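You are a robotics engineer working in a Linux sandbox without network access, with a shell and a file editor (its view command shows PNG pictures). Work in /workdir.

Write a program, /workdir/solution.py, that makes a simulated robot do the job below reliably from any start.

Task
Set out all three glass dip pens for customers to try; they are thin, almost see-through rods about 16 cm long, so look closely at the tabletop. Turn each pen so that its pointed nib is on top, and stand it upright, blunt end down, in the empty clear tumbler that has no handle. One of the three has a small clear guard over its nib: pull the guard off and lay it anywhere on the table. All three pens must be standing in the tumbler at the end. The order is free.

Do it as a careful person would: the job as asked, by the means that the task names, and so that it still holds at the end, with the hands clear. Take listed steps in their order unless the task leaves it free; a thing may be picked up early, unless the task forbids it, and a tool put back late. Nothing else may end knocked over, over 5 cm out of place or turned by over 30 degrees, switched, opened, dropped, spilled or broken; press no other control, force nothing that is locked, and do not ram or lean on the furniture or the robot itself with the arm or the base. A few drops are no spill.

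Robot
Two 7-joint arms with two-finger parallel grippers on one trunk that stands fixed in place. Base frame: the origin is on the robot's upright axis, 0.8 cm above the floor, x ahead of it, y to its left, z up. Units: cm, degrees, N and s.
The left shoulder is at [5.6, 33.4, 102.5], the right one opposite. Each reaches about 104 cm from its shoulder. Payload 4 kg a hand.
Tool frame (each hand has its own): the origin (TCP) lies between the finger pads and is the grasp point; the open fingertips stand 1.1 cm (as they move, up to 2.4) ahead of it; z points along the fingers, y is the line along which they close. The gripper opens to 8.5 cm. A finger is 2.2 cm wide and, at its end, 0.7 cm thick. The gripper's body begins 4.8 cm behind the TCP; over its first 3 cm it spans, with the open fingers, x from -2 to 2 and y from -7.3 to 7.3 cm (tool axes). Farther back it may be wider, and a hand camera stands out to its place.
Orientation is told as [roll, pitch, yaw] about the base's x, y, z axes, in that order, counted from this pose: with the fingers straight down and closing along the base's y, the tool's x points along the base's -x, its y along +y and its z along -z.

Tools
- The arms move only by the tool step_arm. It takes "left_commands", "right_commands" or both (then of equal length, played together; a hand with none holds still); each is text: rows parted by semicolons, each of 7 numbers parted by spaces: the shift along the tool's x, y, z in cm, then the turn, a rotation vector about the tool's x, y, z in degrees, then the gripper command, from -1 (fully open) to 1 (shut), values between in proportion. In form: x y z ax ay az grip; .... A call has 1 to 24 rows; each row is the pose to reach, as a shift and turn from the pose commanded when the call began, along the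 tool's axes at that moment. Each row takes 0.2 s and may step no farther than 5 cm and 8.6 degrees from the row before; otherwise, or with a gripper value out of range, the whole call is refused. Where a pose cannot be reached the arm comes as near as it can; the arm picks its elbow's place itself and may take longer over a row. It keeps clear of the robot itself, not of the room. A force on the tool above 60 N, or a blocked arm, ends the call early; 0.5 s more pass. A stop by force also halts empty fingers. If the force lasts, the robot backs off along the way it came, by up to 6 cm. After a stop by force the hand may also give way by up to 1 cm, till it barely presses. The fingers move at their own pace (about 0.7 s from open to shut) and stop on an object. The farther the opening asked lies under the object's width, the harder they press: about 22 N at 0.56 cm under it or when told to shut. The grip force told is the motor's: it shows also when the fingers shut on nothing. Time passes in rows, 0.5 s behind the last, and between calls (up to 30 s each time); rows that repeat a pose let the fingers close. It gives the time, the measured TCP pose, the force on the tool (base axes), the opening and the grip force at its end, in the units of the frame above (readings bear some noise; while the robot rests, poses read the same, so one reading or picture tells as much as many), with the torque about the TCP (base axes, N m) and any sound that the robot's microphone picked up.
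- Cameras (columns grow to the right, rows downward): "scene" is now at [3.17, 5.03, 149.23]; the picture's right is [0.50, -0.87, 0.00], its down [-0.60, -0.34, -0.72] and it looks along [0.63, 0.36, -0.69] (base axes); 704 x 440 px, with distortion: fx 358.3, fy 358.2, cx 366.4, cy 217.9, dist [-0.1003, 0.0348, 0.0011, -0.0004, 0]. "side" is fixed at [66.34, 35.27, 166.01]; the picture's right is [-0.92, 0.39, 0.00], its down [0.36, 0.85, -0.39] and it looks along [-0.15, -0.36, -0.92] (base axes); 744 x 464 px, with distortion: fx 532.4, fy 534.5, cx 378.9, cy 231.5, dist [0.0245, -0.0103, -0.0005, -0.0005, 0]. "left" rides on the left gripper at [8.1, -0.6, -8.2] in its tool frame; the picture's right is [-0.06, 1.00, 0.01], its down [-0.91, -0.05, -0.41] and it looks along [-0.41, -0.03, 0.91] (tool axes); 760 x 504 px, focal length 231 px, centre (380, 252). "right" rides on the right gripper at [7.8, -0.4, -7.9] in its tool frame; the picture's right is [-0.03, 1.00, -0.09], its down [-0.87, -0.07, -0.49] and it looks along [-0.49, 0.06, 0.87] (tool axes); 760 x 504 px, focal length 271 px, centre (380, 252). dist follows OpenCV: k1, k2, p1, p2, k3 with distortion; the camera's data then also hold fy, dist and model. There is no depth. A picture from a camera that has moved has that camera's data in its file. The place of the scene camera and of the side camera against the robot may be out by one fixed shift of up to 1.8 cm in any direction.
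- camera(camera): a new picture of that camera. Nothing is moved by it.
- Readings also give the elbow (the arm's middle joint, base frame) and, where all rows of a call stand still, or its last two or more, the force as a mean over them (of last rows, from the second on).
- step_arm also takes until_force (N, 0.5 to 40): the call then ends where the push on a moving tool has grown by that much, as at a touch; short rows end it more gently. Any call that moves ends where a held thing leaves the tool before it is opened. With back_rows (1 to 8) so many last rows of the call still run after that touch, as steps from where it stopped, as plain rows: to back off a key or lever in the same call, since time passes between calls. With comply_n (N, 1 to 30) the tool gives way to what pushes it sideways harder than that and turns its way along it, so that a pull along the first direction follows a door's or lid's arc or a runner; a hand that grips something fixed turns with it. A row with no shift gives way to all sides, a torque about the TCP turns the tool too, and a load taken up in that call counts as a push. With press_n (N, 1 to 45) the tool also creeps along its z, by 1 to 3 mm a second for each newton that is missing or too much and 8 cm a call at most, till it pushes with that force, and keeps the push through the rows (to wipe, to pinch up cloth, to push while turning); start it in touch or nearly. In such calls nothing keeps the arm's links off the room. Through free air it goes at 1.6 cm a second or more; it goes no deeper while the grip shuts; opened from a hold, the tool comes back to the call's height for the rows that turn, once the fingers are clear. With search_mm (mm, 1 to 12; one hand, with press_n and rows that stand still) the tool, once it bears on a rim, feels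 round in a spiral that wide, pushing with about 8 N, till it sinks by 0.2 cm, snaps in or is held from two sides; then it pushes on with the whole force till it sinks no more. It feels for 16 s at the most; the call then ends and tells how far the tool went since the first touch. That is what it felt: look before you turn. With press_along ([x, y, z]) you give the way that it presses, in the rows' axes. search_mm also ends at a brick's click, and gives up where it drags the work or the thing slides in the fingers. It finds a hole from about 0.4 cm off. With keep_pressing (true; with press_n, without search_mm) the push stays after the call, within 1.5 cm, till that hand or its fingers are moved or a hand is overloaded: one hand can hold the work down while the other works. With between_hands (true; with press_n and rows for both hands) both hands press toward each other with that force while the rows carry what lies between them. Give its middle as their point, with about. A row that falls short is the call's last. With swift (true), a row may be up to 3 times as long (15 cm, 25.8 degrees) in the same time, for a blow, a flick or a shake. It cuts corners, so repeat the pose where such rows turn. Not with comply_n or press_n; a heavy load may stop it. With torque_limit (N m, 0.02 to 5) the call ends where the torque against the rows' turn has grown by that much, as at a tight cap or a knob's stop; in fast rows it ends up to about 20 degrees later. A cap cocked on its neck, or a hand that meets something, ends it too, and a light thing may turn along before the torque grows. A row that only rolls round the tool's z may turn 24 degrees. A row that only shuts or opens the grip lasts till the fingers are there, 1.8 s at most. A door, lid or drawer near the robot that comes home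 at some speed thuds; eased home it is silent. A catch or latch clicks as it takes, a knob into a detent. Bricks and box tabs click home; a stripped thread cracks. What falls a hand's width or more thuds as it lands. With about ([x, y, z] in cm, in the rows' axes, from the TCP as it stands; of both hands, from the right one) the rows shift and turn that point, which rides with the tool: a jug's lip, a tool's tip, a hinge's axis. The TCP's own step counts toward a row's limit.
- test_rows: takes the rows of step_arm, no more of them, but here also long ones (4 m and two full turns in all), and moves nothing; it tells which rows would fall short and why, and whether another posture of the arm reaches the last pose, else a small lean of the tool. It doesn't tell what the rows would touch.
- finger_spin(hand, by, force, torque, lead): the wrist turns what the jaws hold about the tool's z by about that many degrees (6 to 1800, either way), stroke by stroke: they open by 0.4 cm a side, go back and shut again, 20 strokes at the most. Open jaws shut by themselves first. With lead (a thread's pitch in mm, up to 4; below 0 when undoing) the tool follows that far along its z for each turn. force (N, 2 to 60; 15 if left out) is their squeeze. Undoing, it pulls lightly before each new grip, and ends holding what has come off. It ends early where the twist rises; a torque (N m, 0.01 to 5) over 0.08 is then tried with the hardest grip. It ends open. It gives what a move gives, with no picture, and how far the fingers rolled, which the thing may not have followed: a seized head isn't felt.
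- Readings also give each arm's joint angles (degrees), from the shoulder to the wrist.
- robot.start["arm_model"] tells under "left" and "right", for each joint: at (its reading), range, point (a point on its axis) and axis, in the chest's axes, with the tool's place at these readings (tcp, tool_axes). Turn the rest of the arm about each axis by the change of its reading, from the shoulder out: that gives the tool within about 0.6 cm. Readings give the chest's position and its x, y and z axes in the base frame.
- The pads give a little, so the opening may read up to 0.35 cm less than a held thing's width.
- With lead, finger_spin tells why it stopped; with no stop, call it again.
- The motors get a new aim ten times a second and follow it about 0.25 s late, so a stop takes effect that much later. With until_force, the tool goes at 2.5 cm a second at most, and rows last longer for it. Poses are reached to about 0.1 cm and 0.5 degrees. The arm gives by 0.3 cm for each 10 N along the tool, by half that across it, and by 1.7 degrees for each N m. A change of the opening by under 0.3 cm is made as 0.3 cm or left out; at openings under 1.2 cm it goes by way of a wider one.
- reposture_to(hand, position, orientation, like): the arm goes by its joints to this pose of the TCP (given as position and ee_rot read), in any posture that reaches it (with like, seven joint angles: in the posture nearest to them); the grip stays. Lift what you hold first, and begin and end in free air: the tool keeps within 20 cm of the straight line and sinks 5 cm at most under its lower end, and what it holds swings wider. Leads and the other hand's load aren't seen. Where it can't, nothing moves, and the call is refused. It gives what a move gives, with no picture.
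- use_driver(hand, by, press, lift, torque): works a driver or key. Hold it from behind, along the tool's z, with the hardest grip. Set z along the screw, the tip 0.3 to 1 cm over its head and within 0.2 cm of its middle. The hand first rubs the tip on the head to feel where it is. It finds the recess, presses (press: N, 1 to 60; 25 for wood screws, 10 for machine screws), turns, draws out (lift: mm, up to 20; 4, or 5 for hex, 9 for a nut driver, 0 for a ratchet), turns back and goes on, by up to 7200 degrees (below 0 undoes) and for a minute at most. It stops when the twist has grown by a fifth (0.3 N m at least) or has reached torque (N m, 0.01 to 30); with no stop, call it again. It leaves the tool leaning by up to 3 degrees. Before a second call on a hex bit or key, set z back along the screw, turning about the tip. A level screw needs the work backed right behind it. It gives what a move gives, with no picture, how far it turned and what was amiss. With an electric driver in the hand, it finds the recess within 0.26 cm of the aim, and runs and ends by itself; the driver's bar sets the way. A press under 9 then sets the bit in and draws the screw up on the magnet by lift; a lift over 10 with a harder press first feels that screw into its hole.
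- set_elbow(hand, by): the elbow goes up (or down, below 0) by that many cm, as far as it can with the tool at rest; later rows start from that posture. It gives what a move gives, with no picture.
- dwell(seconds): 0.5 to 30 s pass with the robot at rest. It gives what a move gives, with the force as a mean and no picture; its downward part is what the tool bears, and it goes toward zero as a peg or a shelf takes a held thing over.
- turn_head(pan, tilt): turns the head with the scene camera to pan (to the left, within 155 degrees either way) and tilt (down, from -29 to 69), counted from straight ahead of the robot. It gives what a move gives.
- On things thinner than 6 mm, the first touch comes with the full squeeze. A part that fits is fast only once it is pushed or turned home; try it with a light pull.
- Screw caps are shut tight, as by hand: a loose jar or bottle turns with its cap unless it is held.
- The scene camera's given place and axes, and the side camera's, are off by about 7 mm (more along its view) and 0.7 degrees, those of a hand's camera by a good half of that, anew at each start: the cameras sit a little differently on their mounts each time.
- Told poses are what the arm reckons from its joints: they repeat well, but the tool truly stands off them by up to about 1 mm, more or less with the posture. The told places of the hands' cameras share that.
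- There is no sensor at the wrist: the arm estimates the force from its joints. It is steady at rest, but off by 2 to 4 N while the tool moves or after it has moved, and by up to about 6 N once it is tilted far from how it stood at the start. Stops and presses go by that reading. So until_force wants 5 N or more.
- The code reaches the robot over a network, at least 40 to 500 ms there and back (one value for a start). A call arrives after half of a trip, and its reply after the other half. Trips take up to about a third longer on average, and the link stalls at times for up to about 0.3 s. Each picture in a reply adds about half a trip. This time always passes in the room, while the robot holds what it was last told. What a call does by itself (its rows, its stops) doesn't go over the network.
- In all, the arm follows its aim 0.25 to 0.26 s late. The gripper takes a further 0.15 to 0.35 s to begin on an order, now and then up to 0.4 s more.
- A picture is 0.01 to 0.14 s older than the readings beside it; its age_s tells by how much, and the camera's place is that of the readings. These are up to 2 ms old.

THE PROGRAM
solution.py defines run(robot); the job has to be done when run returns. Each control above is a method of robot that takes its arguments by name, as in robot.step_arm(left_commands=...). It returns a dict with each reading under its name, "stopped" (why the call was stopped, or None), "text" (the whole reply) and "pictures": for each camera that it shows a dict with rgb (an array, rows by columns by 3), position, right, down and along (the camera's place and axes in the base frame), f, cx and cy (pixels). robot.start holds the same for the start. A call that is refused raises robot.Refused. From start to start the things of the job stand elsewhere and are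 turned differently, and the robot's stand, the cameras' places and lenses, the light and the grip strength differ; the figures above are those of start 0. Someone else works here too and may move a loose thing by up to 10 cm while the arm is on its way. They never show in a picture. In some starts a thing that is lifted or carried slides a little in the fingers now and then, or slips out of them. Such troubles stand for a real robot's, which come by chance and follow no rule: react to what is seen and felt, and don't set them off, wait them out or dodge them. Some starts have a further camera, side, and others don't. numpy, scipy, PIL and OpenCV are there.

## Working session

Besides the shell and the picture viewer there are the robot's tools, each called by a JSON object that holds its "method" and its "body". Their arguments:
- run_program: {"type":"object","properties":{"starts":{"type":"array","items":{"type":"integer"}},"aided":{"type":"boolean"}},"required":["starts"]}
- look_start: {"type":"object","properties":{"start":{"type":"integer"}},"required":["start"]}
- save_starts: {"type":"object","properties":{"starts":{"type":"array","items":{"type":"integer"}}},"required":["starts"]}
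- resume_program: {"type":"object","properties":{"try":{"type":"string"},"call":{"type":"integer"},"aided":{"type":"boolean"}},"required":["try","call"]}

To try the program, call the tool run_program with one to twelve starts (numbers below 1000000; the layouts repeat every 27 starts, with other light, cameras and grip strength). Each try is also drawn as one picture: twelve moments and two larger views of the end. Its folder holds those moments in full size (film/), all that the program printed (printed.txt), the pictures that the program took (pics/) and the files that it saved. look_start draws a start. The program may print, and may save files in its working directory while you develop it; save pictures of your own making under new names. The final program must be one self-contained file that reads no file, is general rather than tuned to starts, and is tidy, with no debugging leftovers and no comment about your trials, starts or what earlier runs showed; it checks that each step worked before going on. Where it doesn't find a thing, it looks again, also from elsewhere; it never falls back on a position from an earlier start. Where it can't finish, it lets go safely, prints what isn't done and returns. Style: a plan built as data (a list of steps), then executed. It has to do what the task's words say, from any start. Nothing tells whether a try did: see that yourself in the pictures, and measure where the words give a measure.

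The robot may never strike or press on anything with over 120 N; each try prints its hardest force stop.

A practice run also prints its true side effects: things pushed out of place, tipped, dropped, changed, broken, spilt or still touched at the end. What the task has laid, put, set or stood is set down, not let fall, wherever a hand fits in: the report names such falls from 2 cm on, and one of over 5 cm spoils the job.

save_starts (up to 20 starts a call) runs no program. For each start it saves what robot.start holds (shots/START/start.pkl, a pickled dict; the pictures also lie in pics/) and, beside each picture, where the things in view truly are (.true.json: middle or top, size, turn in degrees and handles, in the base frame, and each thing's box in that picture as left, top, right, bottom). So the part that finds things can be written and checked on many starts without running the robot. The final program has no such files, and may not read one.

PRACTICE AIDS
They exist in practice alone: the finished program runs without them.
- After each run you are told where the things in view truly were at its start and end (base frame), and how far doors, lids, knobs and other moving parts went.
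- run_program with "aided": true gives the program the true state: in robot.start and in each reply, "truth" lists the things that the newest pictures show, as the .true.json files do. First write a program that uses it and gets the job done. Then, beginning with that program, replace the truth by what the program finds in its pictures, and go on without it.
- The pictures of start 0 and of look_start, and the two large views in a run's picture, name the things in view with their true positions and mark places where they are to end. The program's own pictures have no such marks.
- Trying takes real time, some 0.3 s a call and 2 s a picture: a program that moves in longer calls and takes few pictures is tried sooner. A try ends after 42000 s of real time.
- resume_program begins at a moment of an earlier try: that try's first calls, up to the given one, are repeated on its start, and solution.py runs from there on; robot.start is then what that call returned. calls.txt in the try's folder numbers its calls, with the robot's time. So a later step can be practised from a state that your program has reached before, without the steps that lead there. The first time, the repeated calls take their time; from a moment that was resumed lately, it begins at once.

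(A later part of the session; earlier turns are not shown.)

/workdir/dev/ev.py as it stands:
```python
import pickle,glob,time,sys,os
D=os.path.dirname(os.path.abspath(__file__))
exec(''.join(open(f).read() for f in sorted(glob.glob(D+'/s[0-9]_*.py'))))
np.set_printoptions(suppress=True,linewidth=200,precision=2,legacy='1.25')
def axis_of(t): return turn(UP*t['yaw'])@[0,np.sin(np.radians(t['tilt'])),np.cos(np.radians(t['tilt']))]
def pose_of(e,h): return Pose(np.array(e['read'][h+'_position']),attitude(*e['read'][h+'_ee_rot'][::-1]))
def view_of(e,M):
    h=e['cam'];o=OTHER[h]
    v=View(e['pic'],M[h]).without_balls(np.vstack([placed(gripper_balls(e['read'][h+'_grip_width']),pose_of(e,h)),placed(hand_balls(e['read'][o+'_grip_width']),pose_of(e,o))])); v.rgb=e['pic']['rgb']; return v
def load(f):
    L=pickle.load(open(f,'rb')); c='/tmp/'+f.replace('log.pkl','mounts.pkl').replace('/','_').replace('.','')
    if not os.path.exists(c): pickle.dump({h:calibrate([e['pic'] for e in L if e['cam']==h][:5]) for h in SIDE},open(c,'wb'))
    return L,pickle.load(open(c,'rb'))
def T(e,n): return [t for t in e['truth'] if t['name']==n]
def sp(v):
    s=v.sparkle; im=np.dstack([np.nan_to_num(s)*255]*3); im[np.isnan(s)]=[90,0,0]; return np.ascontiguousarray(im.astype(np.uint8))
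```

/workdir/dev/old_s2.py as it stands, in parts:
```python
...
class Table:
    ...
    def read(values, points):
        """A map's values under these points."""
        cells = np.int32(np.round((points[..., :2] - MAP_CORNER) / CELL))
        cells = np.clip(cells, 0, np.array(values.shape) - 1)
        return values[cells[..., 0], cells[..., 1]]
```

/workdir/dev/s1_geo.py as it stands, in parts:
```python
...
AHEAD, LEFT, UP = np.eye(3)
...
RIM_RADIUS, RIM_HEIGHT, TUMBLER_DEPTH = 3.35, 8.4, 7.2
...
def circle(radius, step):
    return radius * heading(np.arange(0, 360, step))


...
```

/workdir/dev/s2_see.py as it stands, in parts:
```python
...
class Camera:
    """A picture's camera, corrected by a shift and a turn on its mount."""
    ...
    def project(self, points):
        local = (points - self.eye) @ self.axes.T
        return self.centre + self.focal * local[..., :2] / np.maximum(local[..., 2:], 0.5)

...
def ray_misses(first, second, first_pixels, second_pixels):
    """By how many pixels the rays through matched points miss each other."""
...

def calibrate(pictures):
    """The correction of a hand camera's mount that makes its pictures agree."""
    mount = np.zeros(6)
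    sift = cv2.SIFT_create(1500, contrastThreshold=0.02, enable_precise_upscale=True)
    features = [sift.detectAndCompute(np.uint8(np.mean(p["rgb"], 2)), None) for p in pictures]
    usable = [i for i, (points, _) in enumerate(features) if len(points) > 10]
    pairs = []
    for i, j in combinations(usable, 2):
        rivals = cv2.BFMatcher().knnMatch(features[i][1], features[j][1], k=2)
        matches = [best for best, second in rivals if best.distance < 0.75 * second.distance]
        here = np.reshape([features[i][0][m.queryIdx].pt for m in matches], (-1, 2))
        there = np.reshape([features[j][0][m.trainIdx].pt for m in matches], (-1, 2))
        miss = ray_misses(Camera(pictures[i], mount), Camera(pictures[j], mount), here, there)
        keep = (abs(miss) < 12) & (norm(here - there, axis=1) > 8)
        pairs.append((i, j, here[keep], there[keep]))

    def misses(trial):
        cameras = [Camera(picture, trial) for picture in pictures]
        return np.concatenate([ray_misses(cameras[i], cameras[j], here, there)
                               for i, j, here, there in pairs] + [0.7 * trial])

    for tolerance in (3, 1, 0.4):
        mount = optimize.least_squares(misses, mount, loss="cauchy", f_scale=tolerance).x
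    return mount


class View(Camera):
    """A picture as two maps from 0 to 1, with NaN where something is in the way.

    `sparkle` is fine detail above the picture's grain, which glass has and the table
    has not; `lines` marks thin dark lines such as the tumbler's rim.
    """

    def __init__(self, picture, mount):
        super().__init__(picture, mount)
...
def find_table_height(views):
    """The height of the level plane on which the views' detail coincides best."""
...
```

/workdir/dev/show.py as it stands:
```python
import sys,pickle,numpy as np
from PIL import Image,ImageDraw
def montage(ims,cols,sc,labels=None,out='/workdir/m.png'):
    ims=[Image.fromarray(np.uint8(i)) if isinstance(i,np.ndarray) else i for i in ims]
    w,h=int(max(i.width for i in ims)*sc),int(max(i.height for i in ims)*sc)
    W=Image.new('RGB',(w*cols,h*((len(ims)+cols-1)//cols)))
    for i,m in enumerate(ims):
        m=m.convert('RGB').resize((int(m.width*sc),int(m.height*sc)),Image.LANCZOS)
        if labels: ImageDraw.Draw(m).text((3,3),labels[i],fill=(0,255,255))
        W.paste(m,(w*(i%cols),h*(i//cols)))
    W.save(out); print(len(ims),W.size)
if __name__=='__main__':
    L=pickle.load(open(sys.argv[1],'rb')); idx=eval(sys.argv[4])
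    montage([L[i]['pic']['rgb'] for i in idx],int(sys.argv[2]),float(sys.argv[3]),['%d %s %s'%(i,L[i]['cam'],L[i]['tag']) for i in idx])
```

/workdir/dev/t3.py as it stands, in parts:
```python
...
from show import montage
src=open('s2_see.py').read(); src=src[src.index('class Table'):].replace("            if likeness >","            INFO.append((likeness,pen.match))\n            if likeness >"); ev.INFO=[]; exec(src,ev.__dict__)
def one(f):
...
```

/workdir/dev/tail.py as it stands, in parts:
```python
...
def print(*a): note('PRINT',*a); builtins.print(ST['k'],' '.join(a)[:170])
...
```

{"method": "run_program", "body": {"starts": [30,40,34,29,31,32]}}

```text
start 30: the program ran to its end; ended at 330 s after 170 calls; force stops 0; side effects: none; picture: runs/016_start30/film.png
truly, at the start (base frame, cm): glass pen middle [67.0, 23.7, 80.3], turned -177.0 degrees; rinse glass middle [66.7, 7.1, 84.1], turned -156.0 degrees; glass pen middle [63.1, 23.5, 80.3], turned -177.0 degrees; glass pen middle [71.0, 24.0, 80.3], turned -177.0 degrees; nib guard middle [67.5, 16.5, 80.5], turned -177.0 degrees
truly, at the end (base frame, cm): glass pen middle [66.5, 5.1, 87.5], turned -172.0 degrees; rinse glass middle [66.7, 7.1, 84.1], turned -156.0 degrees; glass pen middle [64.6, 7.0, 87.5], turned -125.0 degrees; glass pen middle [65.7, 9.8, 88.9], turned -93.0 degrees; nib guard middle [70.0, -25.7, 80.4], turned -180.0 degrees; pen box middle [76.6, 44.8, 81.6], turned -87.0 degrees; pen box lid middle [76.6, 44.8, 80.9], turned -87.0 degrees; pen box middle [76.5, 49.3, 81.6], turned -87.0 degrees; pen box lid middle [76.5, 49.3, 80.9], turned -87.0 degrees; pen box middle [76.6, 53.8, 81.6], turned -87.0 degrees; pen box lid middle [76.6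, 53.8, 80.9], turned -87.0 degrees; pen box middle [75.8, 58.5, 81.6], turned -87.0 degrees; pen box lid middle [75.8, 58.5, 80.9], turned -87.0 degrees
truly, parts that move: ink pad lid turns from 0 (shut) to 120 (open) degrees: -0 at the start, -0 to -0 on the way, -0 at the end; parcel scale tare button slides from 0 (shut) to 2 (open) mm: -0 at the start, -0 to -0 on the way, -0 at the end; top stock unit drawer slides from 0 (shut) to 515 (open) mm: 0 at the start, 0 to 0 on the way, 0 at the end; cupboard door turns from 0 (shut) to 108 (open) degrees: 0 at the start, 0 to 0 on the way, 0 at the end; bath timer dial turns from 0 (shut) to 180 (open) degrees: 0 at the start, 0 to 0 on the way, 0 at the end; top supply unit drawer slides from 0 (shut) to 515 (open) mm: 0 at the start, 0 to 0 on the way, 0 at the end; second stock unit drawer slides from 0 (shut) to 515 (open) mm: 0 at the start, 0 to 0 on the way, 0 at the end; bath start key slides from 0 (shut) to 3 (open) mm: -0 at the start, -0 to -0 on the way, -0 at the end
170 All three pens stand in the tumbler.

start 40: the program ran to its end; ended at 311 s after 174 calls; force stops 0; side effects: none; picture: runs/016_start40/film.png
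truly, at the start (base frame, cm): glass pen middle [64.4, 11.9, 81.0], turned 179.0 degrees; rinse glass middle [62.1, -2.4, 84.8], turned -176.0 degrees; glass pen middle [60.4, 11.9, 81.0], turned 179.0 degrees; glass pen middle [68.4, 11.8, 81.0], turned 179.0 degrees
truly, at the end (base frame, cm): glass pen middle [61.3, -4.3, 88.1], turned 156.0 degrees; rinse glass middle [62.1, -2.4, 84.8], turned -176.0 degrees; glass pen middle [60.1, -1.9, 88.2], turned -144.0 degrees; glass pen middle [64.6, -2.4, 88.6], turned -90.0 degrees; pen box middle [75.9, 36.6, 82.3], turned -91.0 degrees; pen box middle [75.7, 31.1, 82.3], turned -90.0 degrees; pen box middle [76.2, 41.1, 82.3], turned -91.0 degrees; pen box lid middle [75.9, 36.6, 81.6], turned -91.0 degrees; pen box lid middle [75.7, 31.1, 81.6], turned -90.0 degrees; pen box lid middle [76.2, 41.1, 81.6], turned -91.0 degrees; pen box middle [75.8, 45.9, 82.3], turned -91.0 degrees; pen box lid middle [75.8, 45.9, 81.6], turned -91.0 degrees; pen box middle [76.3, 51.0, 82.3], turned -95.0 degrees; maple letter set middle [71.7, 58.3, 82.7], turned -92.0 degrees; pen box lid middle [76.3, 51.0, 81.6], turned -95.0 degrees; maple letter set middle [72.0, 58.2, 82.3], turned -92.0 degrees
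truly, parts that move: ink pad lid turns from 0 (shut) to 120 (open) degrees: -0 at the start, -0 to -0 on the way, -0 at the end; top stock unit drawer slides from 0 (shut) to 515 (open) mm: 0 at the start, 0 to 0 on the way, 0 at the end; second stock unit drawer slides from 0 (shut) to 515 (open) mm: 0 at the start, 0 to 0 on the way, 0 at the end
174 All three pens stand in the tumbler.

start 34: the program ran to its end; ended at 469 s after 310 calls; force stops 0; side effects: none; picture: runs/016_start34/film.png
truly, at the start (base frame, cm): glass pen middle [62.3, 11.9, 79.4], turned 175.0 degrees; rinse glass middle [59.0, -1.2, 83.3], turned -46.0 degrees; glass pen middle [58.3, 12.3, 79.4], turned 175.0 degrees; glass pen middle [66.2, 11.5, 79.4], turned 175.0 degrees; nib guard middle [61.6, 4.6, 79.7], turned 175.0 degrees
truly, at the end (base frame, cm): glass pen middle [62.3, 11.9, 79.4], turned 175.0 degrees; rinse glass middle [59.0, -1.2, 83.3], turned -46.0 degrees; glass pen middle [58.3, 12.3, 79.4], turned 175.0 degrees; glass pen middle [66.2, 11.5, 79.4], turned 175.0 degrees; pen box middle [75.0, 31.3, 80.8], turned -95.0 degrees; pen box middle [75.5, 35.7, 80.8], turned -95.0 degrees; pen box lid middle [75.0, 31.3, 80.1], turned -95.0 degrees; pen box lid middle [75.5, 35.7, 80.1], turned -95.0 degrees; pen box middle [76.3, 40.2, 80.8], turned -95.0 degrees; pen box lid middle [76.3, 40.2, 80.1], turned -95.0 degrees; pen box middle [76.2, 44.9, 80.8], turned -95.0 degrees; pen box lid middle [76.2, 44.9, 80.1], turned -95.0 degrees; pen box middle [77.1, 50.0, 80.8], turned -99.0 degrees; pen box lid middle [77.1, 50.0, 80.1], turned -99.0 degrees; maple letter set middle [73.0, 57.6, 81.1], turned -96.0 degrees; maple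 letter set middle [73.0, 57.6, 80.3], turned -97.0 degrees
truly, parts that move: ink pad lid turns from 0 (shut) to 120 (open) degrees: -0 at the start, -0 to -0 on the way, -0 at the end; parcel scale tare button slides from 0 (shut) to 2 (open) mm: -0 at the start, -0 to -0 on the way, -0 at the end
24 Could not look over the table: the tumbler is not in sight.
48 Could not look over the table: the tumbler is not in sight.
72 Could not look over the table: the tumbler is not in sight.
96 Could not look over the table: the tumbler is not in sight.
120 Could not look over the table: the tumbler is not in sight.
151 Could not see that all pens stand: 0 pens are seen in the tumbler, not 3.
178 Could not look over the table: the tumbler is not in sight.
204 Could not look over the table: the tumbler is not in sight.
230 Could not look over the table: the tumbler is not in sight.
256 Could not look over the table: the tumbler is not in sight.
282 Could not look over the table: the tumbler is not in sight.
308 Could not look over the table: the tumbler is not in sight.
310 Not done: only 0 of the three pens are seen in the tumbler.
310 Not done: the guard wasn't pulled off.

start 29: the program ran to its end; ended at 294 s after 170 calls; force stops 0; side effects: none; picture: runs/016_start29/film.png
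truly, at the start (base frame, cm): glass pen middle [65.0, 25.0, 80.3], turned -174.0 degrees; rinse glass middle [66.0, -19.2, 84.1], turned 101.0 degrees; glass pen middle [61.0, 24.6, 80.3], turned -174.0 degrees; glass pen middle [68.9, 25.4, 80.3], turned -174.0 degrees
truly, at the end (base frame, cm): glass pen middle [66.2, -21.2, 87.4], turned 179.0 degrees; rinse glass middle [66.0, -19.1, 84.1], turned 101.0 degrees; glass pen middle [63.8, -20.3, 87.8], turned 158.0 degrees; glass pen middle [68.1, -19.5, 87.5], turned -119.0 degrees; pen box middle [73.6, 46.5, 81.6], turned -84.0 degrees; pen box lid middle [73.6, 46.5, 80.9], turned -84.0 degrees; pen box middle [73.2, 51.0, 81.6], turned -84.0 degrees; pen box lid middle [73.2, 51.0, 80.9], turned -84.0 degrees; pen box middle [73.1, 55.5, 81.6], turned -84.0 degrees; pen box lid middle [73.1, 55.5, 80.9], turned -84.0 degrees; pen box middle [72.0, 60.2, 81.6], turned -84.0 degrees; pen box lid middle [72.0, 60.2, 80.9], turned -84.0 degrees; price card middle [84.4, 58.8, 88.3], turned -84.0 degrees; pen box middle [71.9, 65.3, 81.6], turned -88.0 degrees; ink bottle cap middle [91.9, 50.8, 94.5], turned -74.0 degrees; pen box lid middle [71.9, 65.3, 80.9], turned -88.0 degrees
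truly, parts that move: ink pad lid turns from 0 (shut) to 120 (open) degrees: -0 at the start, -0 to -0 on the way, -0 at the end; parcel scale tare button slides from 0 (shut) to 2 (open) mm: -0 at the start, -0 to -0 on the way, -0 at the end; top stock unit drawer slides from 0 (shut) to 515 (open) mm: 0 at the start, 0 to 0 on the way, 0 at the end; second stock unit drawer slides from 0 (shut) to 515 (open) mm: 0 at the start, 0 to 0 on the way, 0 at the end
170 All three pens stand in the tumbler.

start 31: the program ran to its end; ended at 331 s after 170 calls; force stops 0; side effects: none; picture: runs/016_start31/film.png
truly, at the start (base frame, cm): glass pen middle [66.1, 23.5, 80.4], turned -175.0 degrees; rinse glass middle [66.8, -0.1, 84.2], turned 164.0 degrees; glass pen middle [62.1, 23.1, 80.4], turned -175.0 degrees; glass pen middle [70.0, 23.8, 80.4], turned -175.0 degrees; pen box middle [75.0, 44.8, 81.7], turned -85.0 degrees; pen box middle [74.8, 49.3, 81.7], turned -85.0 degrees; pen box lid middle [75.0, 44.8, 81.0], turned -85.0 degrees; pen box lid middle [74.8, 49.3, 81.0], turned -85.0 degrees; pen box middle [74.7, 53.8, 81.7], turned -85.0 degrees; pen box lid middle [74.7, 53.8, 81.0], turned -85.0 degrees; nib guard middle [66.7, 16.2, 80.6], turned -175.0 degrees; pen box middle [73.7, 58.5, 81.7], turned -85.0 degrees; pen box lid middle [73.7, 58.5, 81.0], turned -85.0 degrees
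truly, at the end (base frame, cm): glass pen middle [67.0, -2.1, 87.6], turned -174.0 degrees; rinse glass middle [66.8, -0.1, 84.2], turned 164.0 degrees; glass pen middle [65.0, -1.3, 87.6], turned -158.0 degrees; glass pen middle [65.6, 1.5, 87.6], turned -144.0 degrees; pen box middle [75.0, 44.8, 81.7], turned -85.0 degrees; pen box lid middle [75.0, 44.8, 81.0], turned -85.0 degrees; pen box middle [74.8, 49.3, 81.7], turned -85.0 degrees; pen box lid middle [74.8, 49.3, 81.0], turned -85.0 degrees; pen box middle [74.7, 53.8, 81.7], turned -85.0 degrees; pen box lid middle [74.7, 53.8, 81.0], turned -85.0 degrees; pen box middle [73.7, 58.5, 81.7], turned -85.0 degrees; pen box lid middle [73.7, 58.5, 81.0], turned -85.0 degrees; nib guard middle [74.0, -9.8, 80.5], turned 180.0 degrees; pen box middle [73.7, 63.6, 81.7], turned -89.0 degrees; price card middle [86.1, 56.9, 88.4], turned -85.0 degrees; pen box lid middle [73.7, 63.6, 81.0], turned -89.0 degrees
truly, parts that move: ink pad lid turns from 0 (shut) to 120 (open) degrees: -0 at the start, -0 to -0 on the way, -0 at the end; parcel scale tare button slides from 0 (shut) to 2 (open) mm: -0 at the start, -0 to -0 on the way, -0 at the end; top stock unit drawer slides from 0 (shut) to 515 (open) mm: 0 at the start, 0 to 0 on the way, 0 at the end; bath timer dial turns from 0 (shut) to 180 (open) degrees: 0 at the start, 0 to 0 on the way, 0 at the end; bath start key slides from 0 (shut) to 3 (open) mm: -0 at the start, -0 to -0 on the way, -0 at the end
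170 All three pens stand in the tumbler.

start 32: the program ran to its end; ended at 348 s after 175 calls; force stops 0; side effects: none; picture: runs/016_start32/film.png
truly, at the start (base frame, cm): glass pen middle [64.3, 14.6, 80.0], turned 180.0 degrees; rinse glass middle [61.6, -32.3, 83.8], turned 81.0 degrees; glass pen middle [60.3, 14.6, 80.0], turned 180.0 degrees; glass pen middle [68.3, 14.6, 80.0], turned 180.0 degrees; nib guard middle [64.2, 7.3, 80.2], turned 180.0 degrees
truly, at the end (base frame, cm): glass pen middle [61.2, -34.3, 87.2], turned -179.0 degrees; rinse glass middle [61.6, -32.3, 83.8], turned 81.0 degrees; glass pen middle [63.7, -32.6, 87.2], turned -120.0 degrees; glass pen middle [62.9, -30.5, 87.3], turned -112.0 degrees; pen box middle [74.8, 39.5, 81.3], turned -90.0 degrees; pen box middle [75.2, 35.0, 81.3], turned -90.0 degrees; pen box lid middle [74.8, 39.5, 80.6], turned -90.0 degrees; pen box lid middle [75.2, 35.0, 80.6], turned -90.0 degrees; pen box middle [75.7, 44.1, 81.3], turned -90.0 degrees; pen box lid middle [75.7, 44.1, 80.6], turned -90.0 degrees; pen box middle [75.1, 48.8, 81.3], turned -90.0 degrees; pen box lid middle [75.1, 48.8, 80.6], turned -90.0 degrees; pen box middle [75.6, 53.9, 81.3], turned -94.0 degrees; pen box lid middle [75.6, 53.9, 80.6], turned -94.0 degrees; nib guard middle [65.9, -9.7, 80.1], turned -180.0 degrees; maple letter set middle [70.8, 61.1, 81.6], turned -91.0 degrees
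truly, parts that move: top stock unit drawer slides from 0 (shut) to 515 (open) mm: 0 at the start, 0 to 0 on the way, 0 at the end; ink pad lid turns from 0 (shut) to 120 (open) degrees: -0 at the start, -0 to -0 on the way, -0 at the end; second stock unit drawer slides from 0 (shut) to 515 (open) mm: 0 at the start, 0 to 0 on the way, 0 at the end; parcel scale tare button slides from 0 (shut) to 2 (open) mm: -0 at the start, -0 to -0 on the way, -0 at the end
175 All three pens stand in the tumbler.
```

```bash
cd /workdir && for s in 30 40 29 31 32; do echo == $s; grep -h "ins \|standing\|feel right.*pad 1[0-9]\|survey\|!" runs/016_start$s/out.txt | cut -c1-200; done; head -30 runs/016_start34/out.txt | cut -c1-200; python dev/show.py runs/016_start34/log.pkl 4 .5 "range(10)"
```

```text
== 30
24 50.3 survey 79.9 [(array([63.04, 23.57, 80.33]), 'p', 0.42), (array([71.03, 23.96, 80.33]), 'p', 0.47), (array([67.12, 23.32, 80.33]), 'p', 0.55)] 0
50 98.5   ! ['heard: pop']
64 128.1   ins az-105 l17 foot [0. 0.] back 120
72 148.6   feel right True pad 11.1 butt 0.54
81 164.1   standing ['az-103 l37 m0.72 ']
108 209.6   ins az180 l17 foot [0. 0.] back 180
116 230.7   feel right True pad 10.83 butt 0.89
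125 246.6   standing ['az-103 l36 m0.66 ', 'az169 l37 m0.71 ']
152 291.2   ins az105 l6 foot [-0.39  1.45] back 180
160 310.1   feel right True pad 11.29 butt 1.97
169 325.2   standing ['az-103 l35 m0.64 ', 'az169 l36 m0.71 ', 'az113 l11 m0.78 ']
== 40
24 33.9 survey 80.5 [(array([60.53, 12.03, 80.93]), 'p', 0.66), (array([68.49, 11.86, 80.93]), 'p', 0.67), (array([64.51, 11.37, 80.93]), 'p', 0.67)] 0
49 75.0   ! ['heard: pop']
63 103.0   ins az-120 l24 foot [0.5  0.87] back 60
68 115.5   ins az-120 l24 foot [0.5  0.87] back 60
76 132.5   feel right True pad 10.0 butt 1.13
85 148.8   standing ['az-116 l37 m0.76 ']
112 191.8   ins az180 l9 foot [-1.  0.] back 120
120 212.3   feel right True pad 10.78 butt 1.03
129 228.4   standing ['az150 l38 m0.68 ', 'az-119 l37 m0.78 ']
156 270.9   ins az0 l6 foot [1.5 0. ] back 150
164 290.9   feel right True pad 11.01 butt 1.17
173 307.0   standing ['az149 l37 m0.66 ', 'az-119 l37 m0.75 ', 'az9 l30 m0.71 ']
== 29
24 30.1 survey 80.1 [(array([60.96, 24.77, 80.53]), 'p', 0.79), (array([68.93, 25.5 , 80.53]), 'p', 0.84), (array([64.99, 24.94, 80.54]), 'g', 0.8)] 0
49 68.4   ! ['heard: pop']
63 93.6   ins az-90 l24 foot [0. 1.] back 90
72 117.9   feel right True pad 10.54 butt 0.57
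81 135.2   standing ['az-89 l36 m0.70 ']
108 173.9   ins az-165 l13 foot [-0.48 -0.13] back 90
116 195.2   feel right True pad 11.0 butt 0.97
125 211.2   standing ['az-88 l36 m0.70 ', 'az-144 l32 m0.75 ']
152 249.1   ins az0 l9 foot [1. 0.] back 150
160 272.9   feel right True pad 11.29 butt 0.98
169 290.6   standing ['az-88 l36 m0.67 ', 'az14 l36 m0.72 ', 'az-146 l32 m0.74 ']
== 31
24 50.6 survey 80.2 [(array([66.09, 23.22, 80.64]), 'g', 0.55), (array([62.04, 23.06, 80.63]), 'p', 0.4), (array([69.97, 23.74, 80.63]), 'p', 0.44)] 0
49 93.5   ! ['heard: pop']
63 125.1   ins az-90 l17 foot [0. 0.] back 120
71 146.9   feel right True pad 10.7 butt 1.07
81 167.3   standing ['az-92 l37 m0.67 ']
108 209.5   ins az-150 l13 foot [-0.43 -0.25] back 120
116 230.6   feel right True pad 10.86 butt 0.74
125 246.9   standing ['az-90 l36 m0.65 ', 'az-162 l34 m0.70 ']
152 291.2   ins az120 l6 foot [-0.75  1.3 ] back 150
160 310.5   feel right True pad 11.15 butt 1.80
169 326.9   standing ['az-167 l35 m0.65 ', 'az-90 l37 m0.67 ', 'az121 l36 m0.78 ']
== 32
24 36.7 survey 79.6 [(array([68.46, 14.34, 80.03]), 'p', 0.76), (array([60.36, 14.45, 80.03]), 'p', 0.6), (array([64.41, 14.34, 80.04]), 'g', 0.65)] 0
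49 82.0   ! ['heard: pop']
63 110.6   ins az-90 l24 foot [0. 1.] back 90
72 136.2   feel right True pad 10.7 butt 1.35
82 157.2   standing ['az-90 l37 m0.74 ']
109 203.6   ins az0 l17 foot [0. 0.] back 150
118 227.9   feel right True pad 11.14 butt 1.21
128 250.1   standing ['az6 l35 m0.65 ', 'az-90 l35 m0.72 ']
155 296.8   ins az60 l9 foot [0.5  0.87] back 150
164 322.4   feel right True pad 11.11 butt 1.32
174 344.3   standing ['az4 l35 m0.63 ', 'az62 l34 m0.77 ', 'az-90 l35 m0.71 ']
0 0 look over the table
24 34.1 PRINT Could not look over the table: the tumbler is not in sight.
24 34.1 TROUBLE
24 34.1 look over the table
48 71.4 PRINT Could not look over the table: the tumbler is not in sight.
48 71.4 TROUBLE
48 71.4 look over the table
72 107.0 PRINT Could not look over the table: the tumbler is not in sight.
72 107.0 TROUBLE
72 107.0 look over the table
96 142.9 PRINT Could not look over the table: the tumbler is not in sight.
96 142.9 TROUBLE
96 142.9 look over the table
120 178.4 PRINT Could not look over the table: the tumbler is not in sight.
120 178.4 TROUBLE
120 178.4 look over the table
144 214.6   rim [98.95 48.4  87.1 ] [0. 0. 0.] []
144 214.6 survey 78.7 [] 0
144 214.6 see that all pens stand
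151 231.1   rim [70.67 41.91 87.1 ] [-28.28  -6.49   0.  ] []
151 231.1   standing []
151 231.1 PRINT Could not see that all pens stand: 0 pens are seen in the tumbler, not 3.
151 231.1 TROUBLE
151 231.1 clear the right hand
153 238.4 clear the left hand
154 239.5 look over the table
178 276.4 PRINT Could not look over the table: the tumbler is not in sight.
178 276.4 TROUBLE
178 276.4 clear the right hand
179 278.3 clear the left hand
10 (1520, 756)
```

View /workdir/m.png

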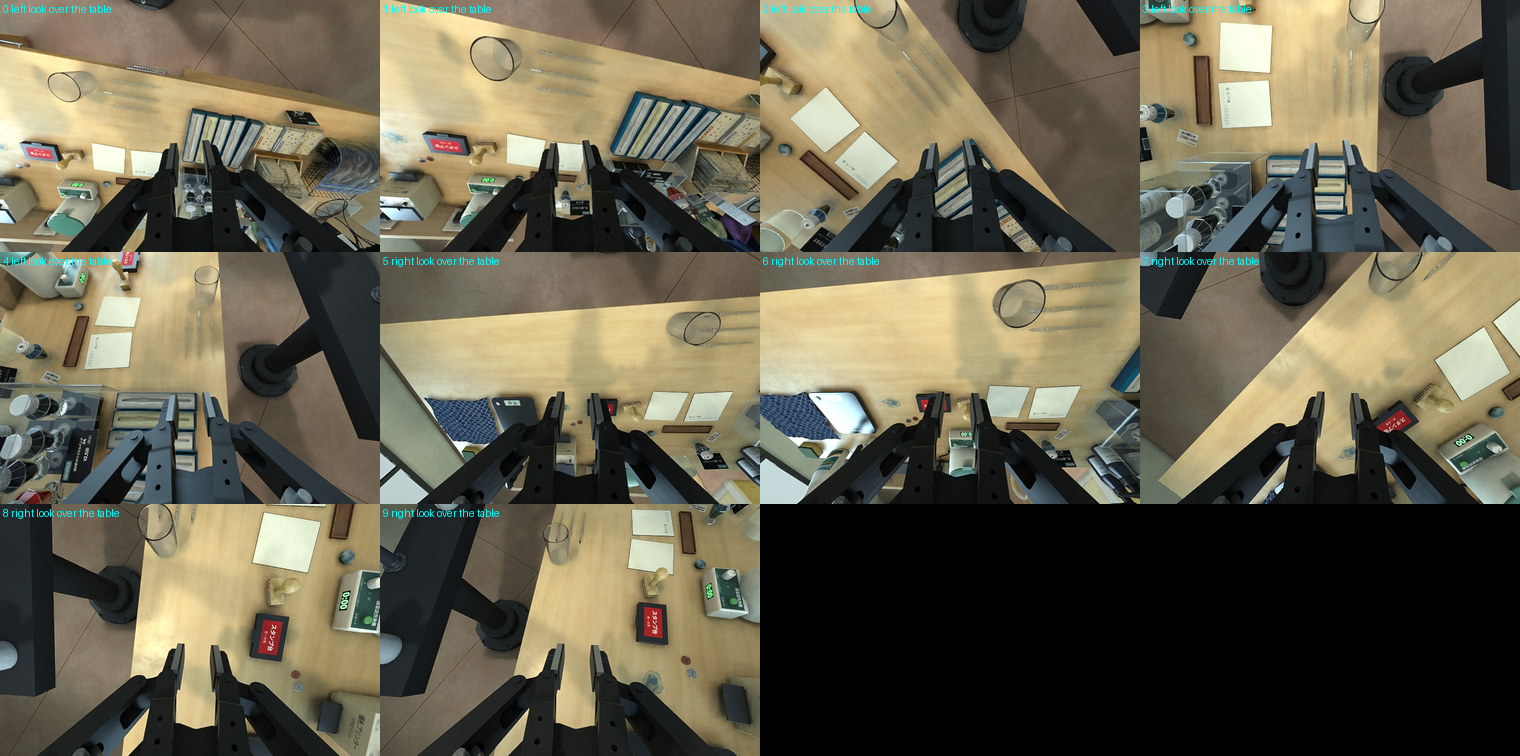

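View /workdir/runs/016_start30/film.png

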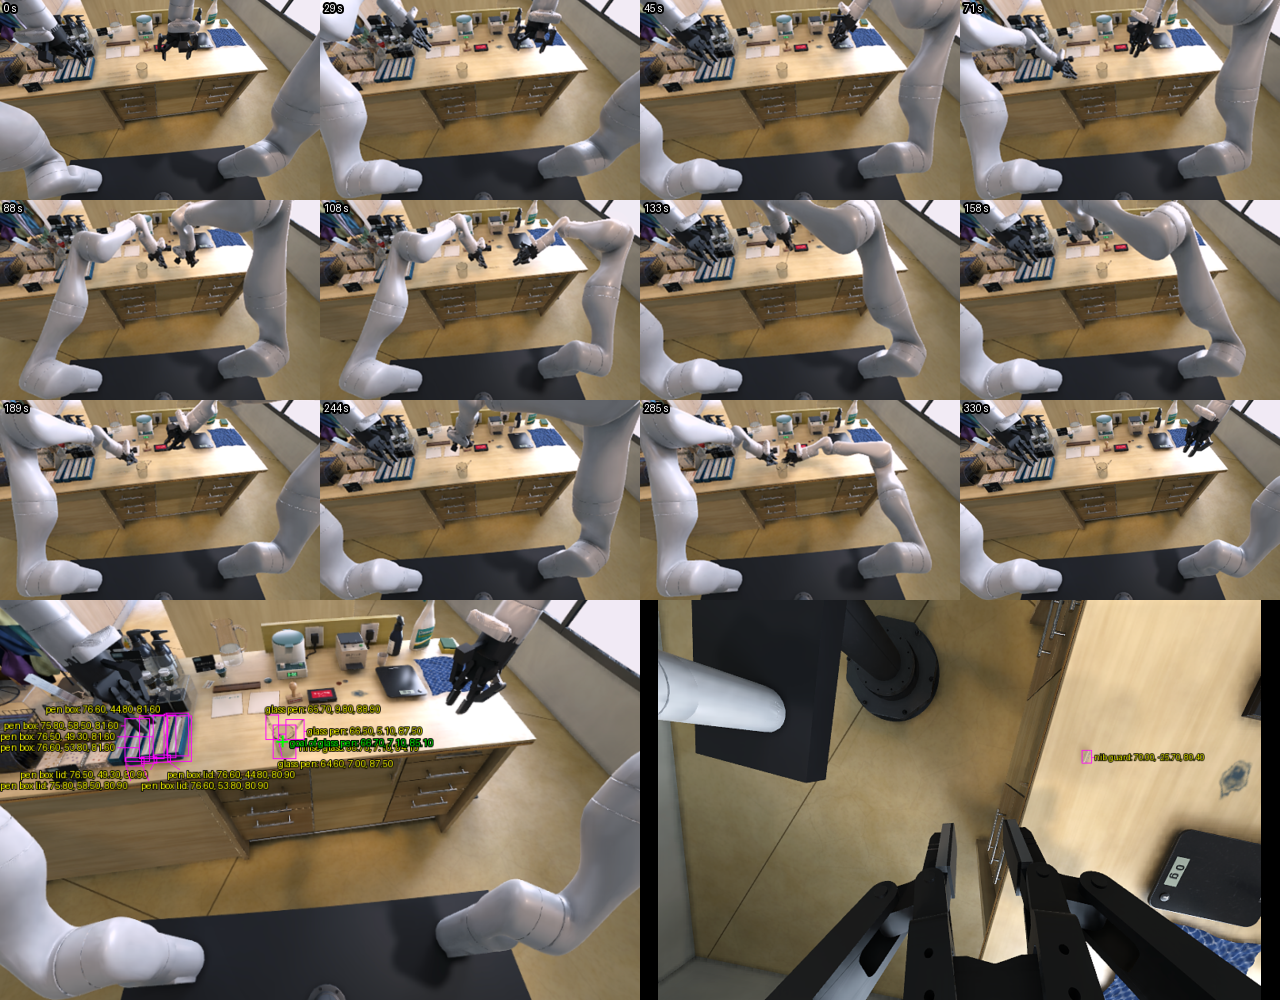

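```bash
cd /workdir/dev && cat > u8.py <<'EOF'
from ev import *
from show import montage
f=sys.argv[1]; c=np.array(eval(sys.argv[2]))
L,M=load(f); print(M); V=[view_of(e,M) for e in L[:10]]
print([round(find_table_height(v),2) for v in (V,V[:5],V[5:])], c[2]-4.25)
ims=[]
for v in V:
    im=np.ascontiguousarray(v.rgb.copy()); p=v.project(c+4.15*UP)
    big=cv2.resize(cv2.getRectSubPix(im,(140,140),tuple(map(float,p))),None,fx=2,fy=2)
    for q in v.project(c+4.15*UP+circle(RIM_RADIUS,30)): cv2.circle(big,tuple(np.int32((q-p+70)*2)),2,(255,0,0),-1)
    ims.append(big)
for v in V:
    p=v.project(c+4.15*UP); ims.append(cv2.resize(cv2.getRectSubPix(np.uint8(np.nan_to_num(v.lines)*255),(140,140),tuple(map(float,p))),None,fx=2,fy=2))
montage(ims,5,1)
EOF
python u8.py ../runs/016_start34/log.pkl "[59.0, -1.2, 83.3]"
```

```text
{'left': array([ 0.13,  0.38, -1.23, -0.38, -0.17, -0.35]), 'right': array([ 0.15,  0.09,  0.74, -0.65, -0.09, -0.66])}
[78.7, 79.8, 78.7] 79.05
20 (1400, 1120)
```

View /workdir/m.png

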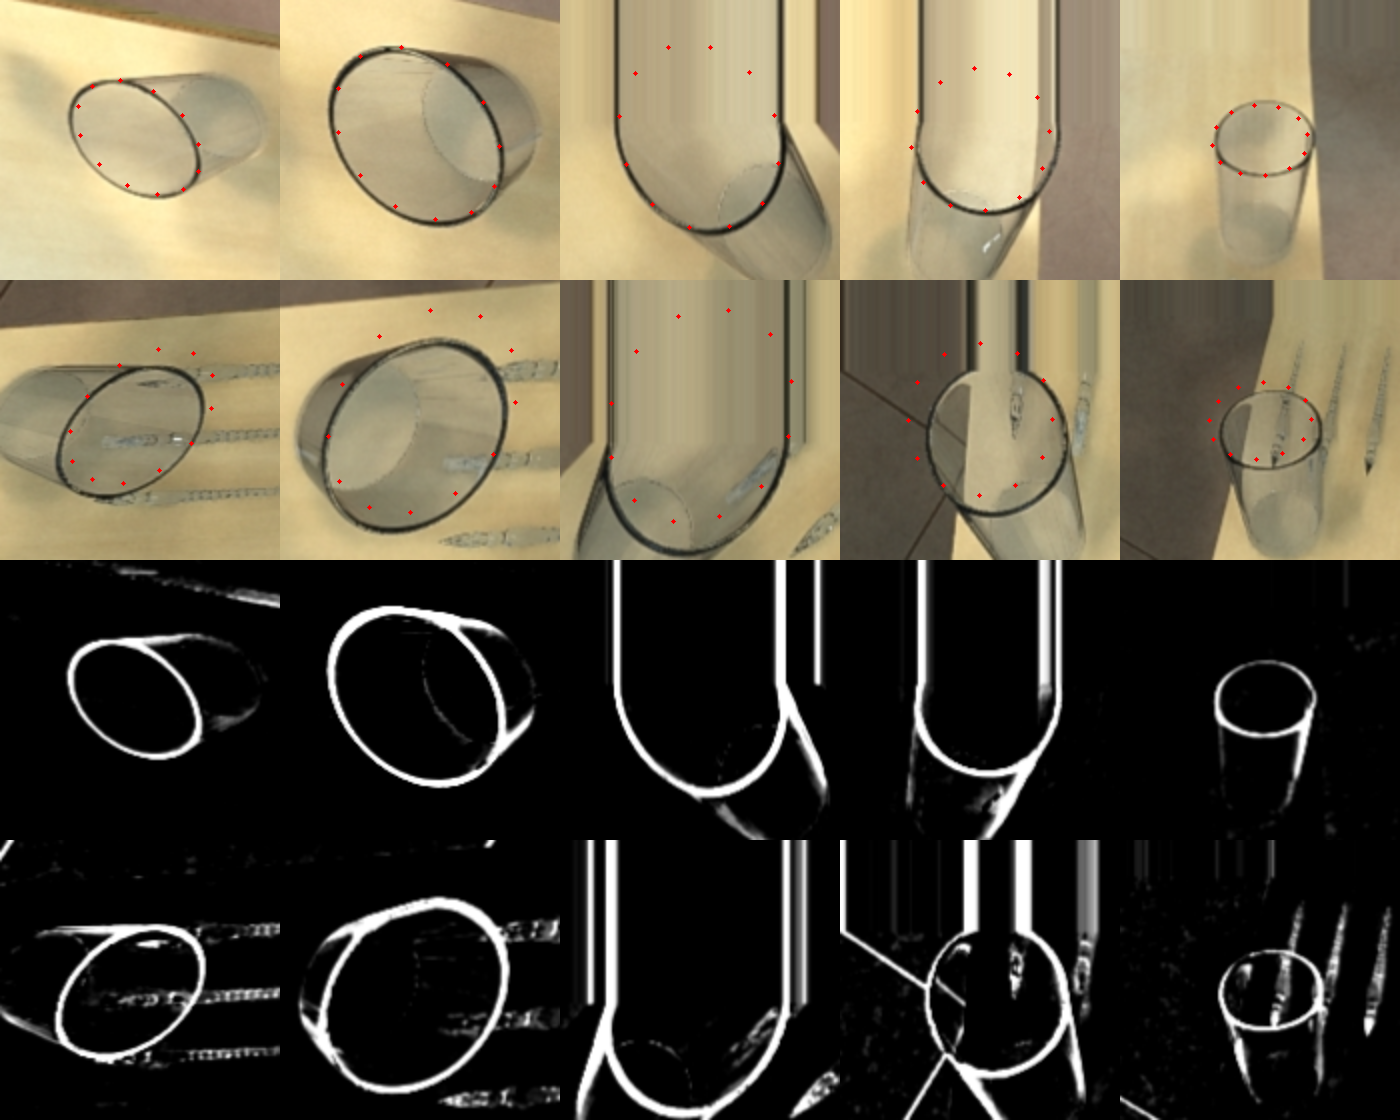

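```bash
cd /workdir/dev && cat > u9.py <<'EOF'
from ev import *
import ev
src=open('s2_see.py').read(); src=src[src.index('def calibrate'):src.index('class View')].replace("    return mount","    INFO[:]=[(i,j,ray_misses(Camera(pictures[i],mount),Camera(pictures[j],mount),a,b),a,b) for i,j,a,b in pairs]\n    return mount"); ev.INFO=[]; exec(src,ev.__dict__)
f=sys.argv[1]
L,M=load(f); S=[e for e in L if e['tag'].startswith('look')]
print({k:v for k,v in S[0]['pic'].items() if k!='rgb'})
for i in range(0,min(len(S),40),5):
    m=ev.calibrate([e['pic'] for e in S[i:i+5]]); print(S[i]['cam'],m,[e['pic'].get('age_s') for e in S[i:i+5]],' '.join('%d%d:%d/%d'%(a,b,(abs(r)<.6).sum(),len(r)) for a,b,r,_,_ in ev.INFO))
EOF
python u9.py ../runs/016_start34/log.pkl; python u9.py ../runs/016_start30/log.pkl; python u9.py ../runs/016_start31/log.pkl
```

```text
{'position': array([ 49.99,  27.05, 120.3 ]), 'right': array([-0.09,  1.  ,  0.02]), 'down': array([0.88, 0.07, 0.47]), 'along': array([ 0.46,  0.06, -0.88]), 'f': 272.5, 'cx': 380.0, 'cy': 252.0, 'age_s': 0.015}
left [ 0.13  0.38 -1.23 -0.38 -0.17 -0.35] [0.015, 0.031, 0.037, 0.033, 0.033] 01:41/58 02:10/25 03:2/13 04:6/15 12:8/17 13:5/13 14:6/20 23:48/64 24:13/31 34:30/59
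right [ 0.15  0.09  0.74 -0.65 -0.09 -0.66] [0.046, 0.028, 0.036, 0.042, 0.042] 01:27/37 02:4/7 03:3/5 04:1/5 12:3/9 13:2/6 14:0/4 23:41/63 24:18/23 34:37/58
left [-0.05  0.01 -1.16 -0.13 -0.38 -0.18] [0.03, 0.022, 0.028, 0.021, 0.041] 01:40/59 02:9/25 03:5/14 04:6/15 12:7/20 13:4/9 14:4/12 23:35/51 24:13/20 34:30/45
right [-0.01 -0.1  -0.29 -0.12 -0.01  0.18] [0.016, 0.015, 0.03, 0.013, 0.041] 01:29/36 02:7/9 03:2/9 04:1/4 12:3/6 13:0/4 14:0/5 23:38/47 24:15/30 34:38/50
left [-0.03 -0.12 -1.45  0.07 -0.38 -0.39] [0.038, 0.047, 0.029, 0.045, 0.045] 01:56/77 02:19/36 03:4/8 04:9/14 12:4/15 13:5/13 14:2/6 23:47/56 24:16/25 34:37/58
right [ 0.24 -0.43 -0.39  0.05  0.29  0.15] [0.031, 0.022, 0.014, 0.016, 0.043] 01:22/33 02:4/8 03:2/4 04:5/10 12:8/9 13:5/9 14:2/11 23:54/70 24:17/24 34:35/52
left [ 0.05 -0.08 -1.13 -0.06 -0.22 -0.34] [0.042, 0.031, 0.037, 0.02, 0.016] 01:49/69 02:7/21 03:5/12 04:6/13 12:12/24 13:3/12 14:1/5 23:37/54 24:9/21 34:18/38
right [ 0.24 -0.38 -0.58 -0.01  0.36  0.04] [0.027, 0.022, 0.015, 0.023, 0.041] 01:24/38 02:8/9 03:1/5 04:3/6 12:4/9 13:4/7 14:1/4 23:33/45 24:17/32 34:34/46
{'position': array([ 50.02,  26.24, 120.46]), 'right': array([-0.12,  0.99,  0.04]), 'down': array([0.93, 0.09, 0.36]), 'along': array([ 0.36,  0.08, -0.93]), 'f': 245.6, 'cx': 380.0, 'cy': 252.0, 'age_s': 0.026}
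left [ 0.44 -0.28  0.23 -0.03  0.02  0.35] [0.026, 0.05, 0.05, 0.026, 0.025] 01:25/49 02:17/48 03:17/23 04:5/11 12:11/31 13:5/13 14:0/2 23:98/130 24:14/24 34:45/65
right [-0.4  -0.25 -0.13  0.02 -0.12 -0.32] [0.026, 0.029, 0.036, 0.026, 0.045] 01:12/25 02:10/18 03:6/10 04:4/6 12:2/9 13:7/11 14:3/7 23:46/62 24:8/17 34:39/51
{'position': array([ 50.8 ,  26.86, 119.87]), 'right': array([-0.09,  1.  , -0.03]), 'down': array([0.92, 0.09, 0.39]), 'along': array([ 0.39,  0.01, -0.92]), 'f': 261.0, 'cx': 380.0, 'cy': 252.0, 'age_s': 0.137}
left [ 0.17  0.02 -0.37 -0.22  0.1  -0.12] [0.137, 0.116, 0.112, 0.127, 0.127] 01:37/51 02:17/29 03:15/23 04:3/6 12:10/18 13:2/10 14:2/8 23:91/119 24:13/24 34:44/64
right [ 0.49 -0.22 -0.33  0.24  0.07 -0.02] [0.132, 0.11, 0.116, 0.115, 0.127] 01:19/26 02:13/22 03:12/19 04:12/14 12:11/14 13:8/11 14:5/7 23:37/52 24:11/12 34:43/56
```

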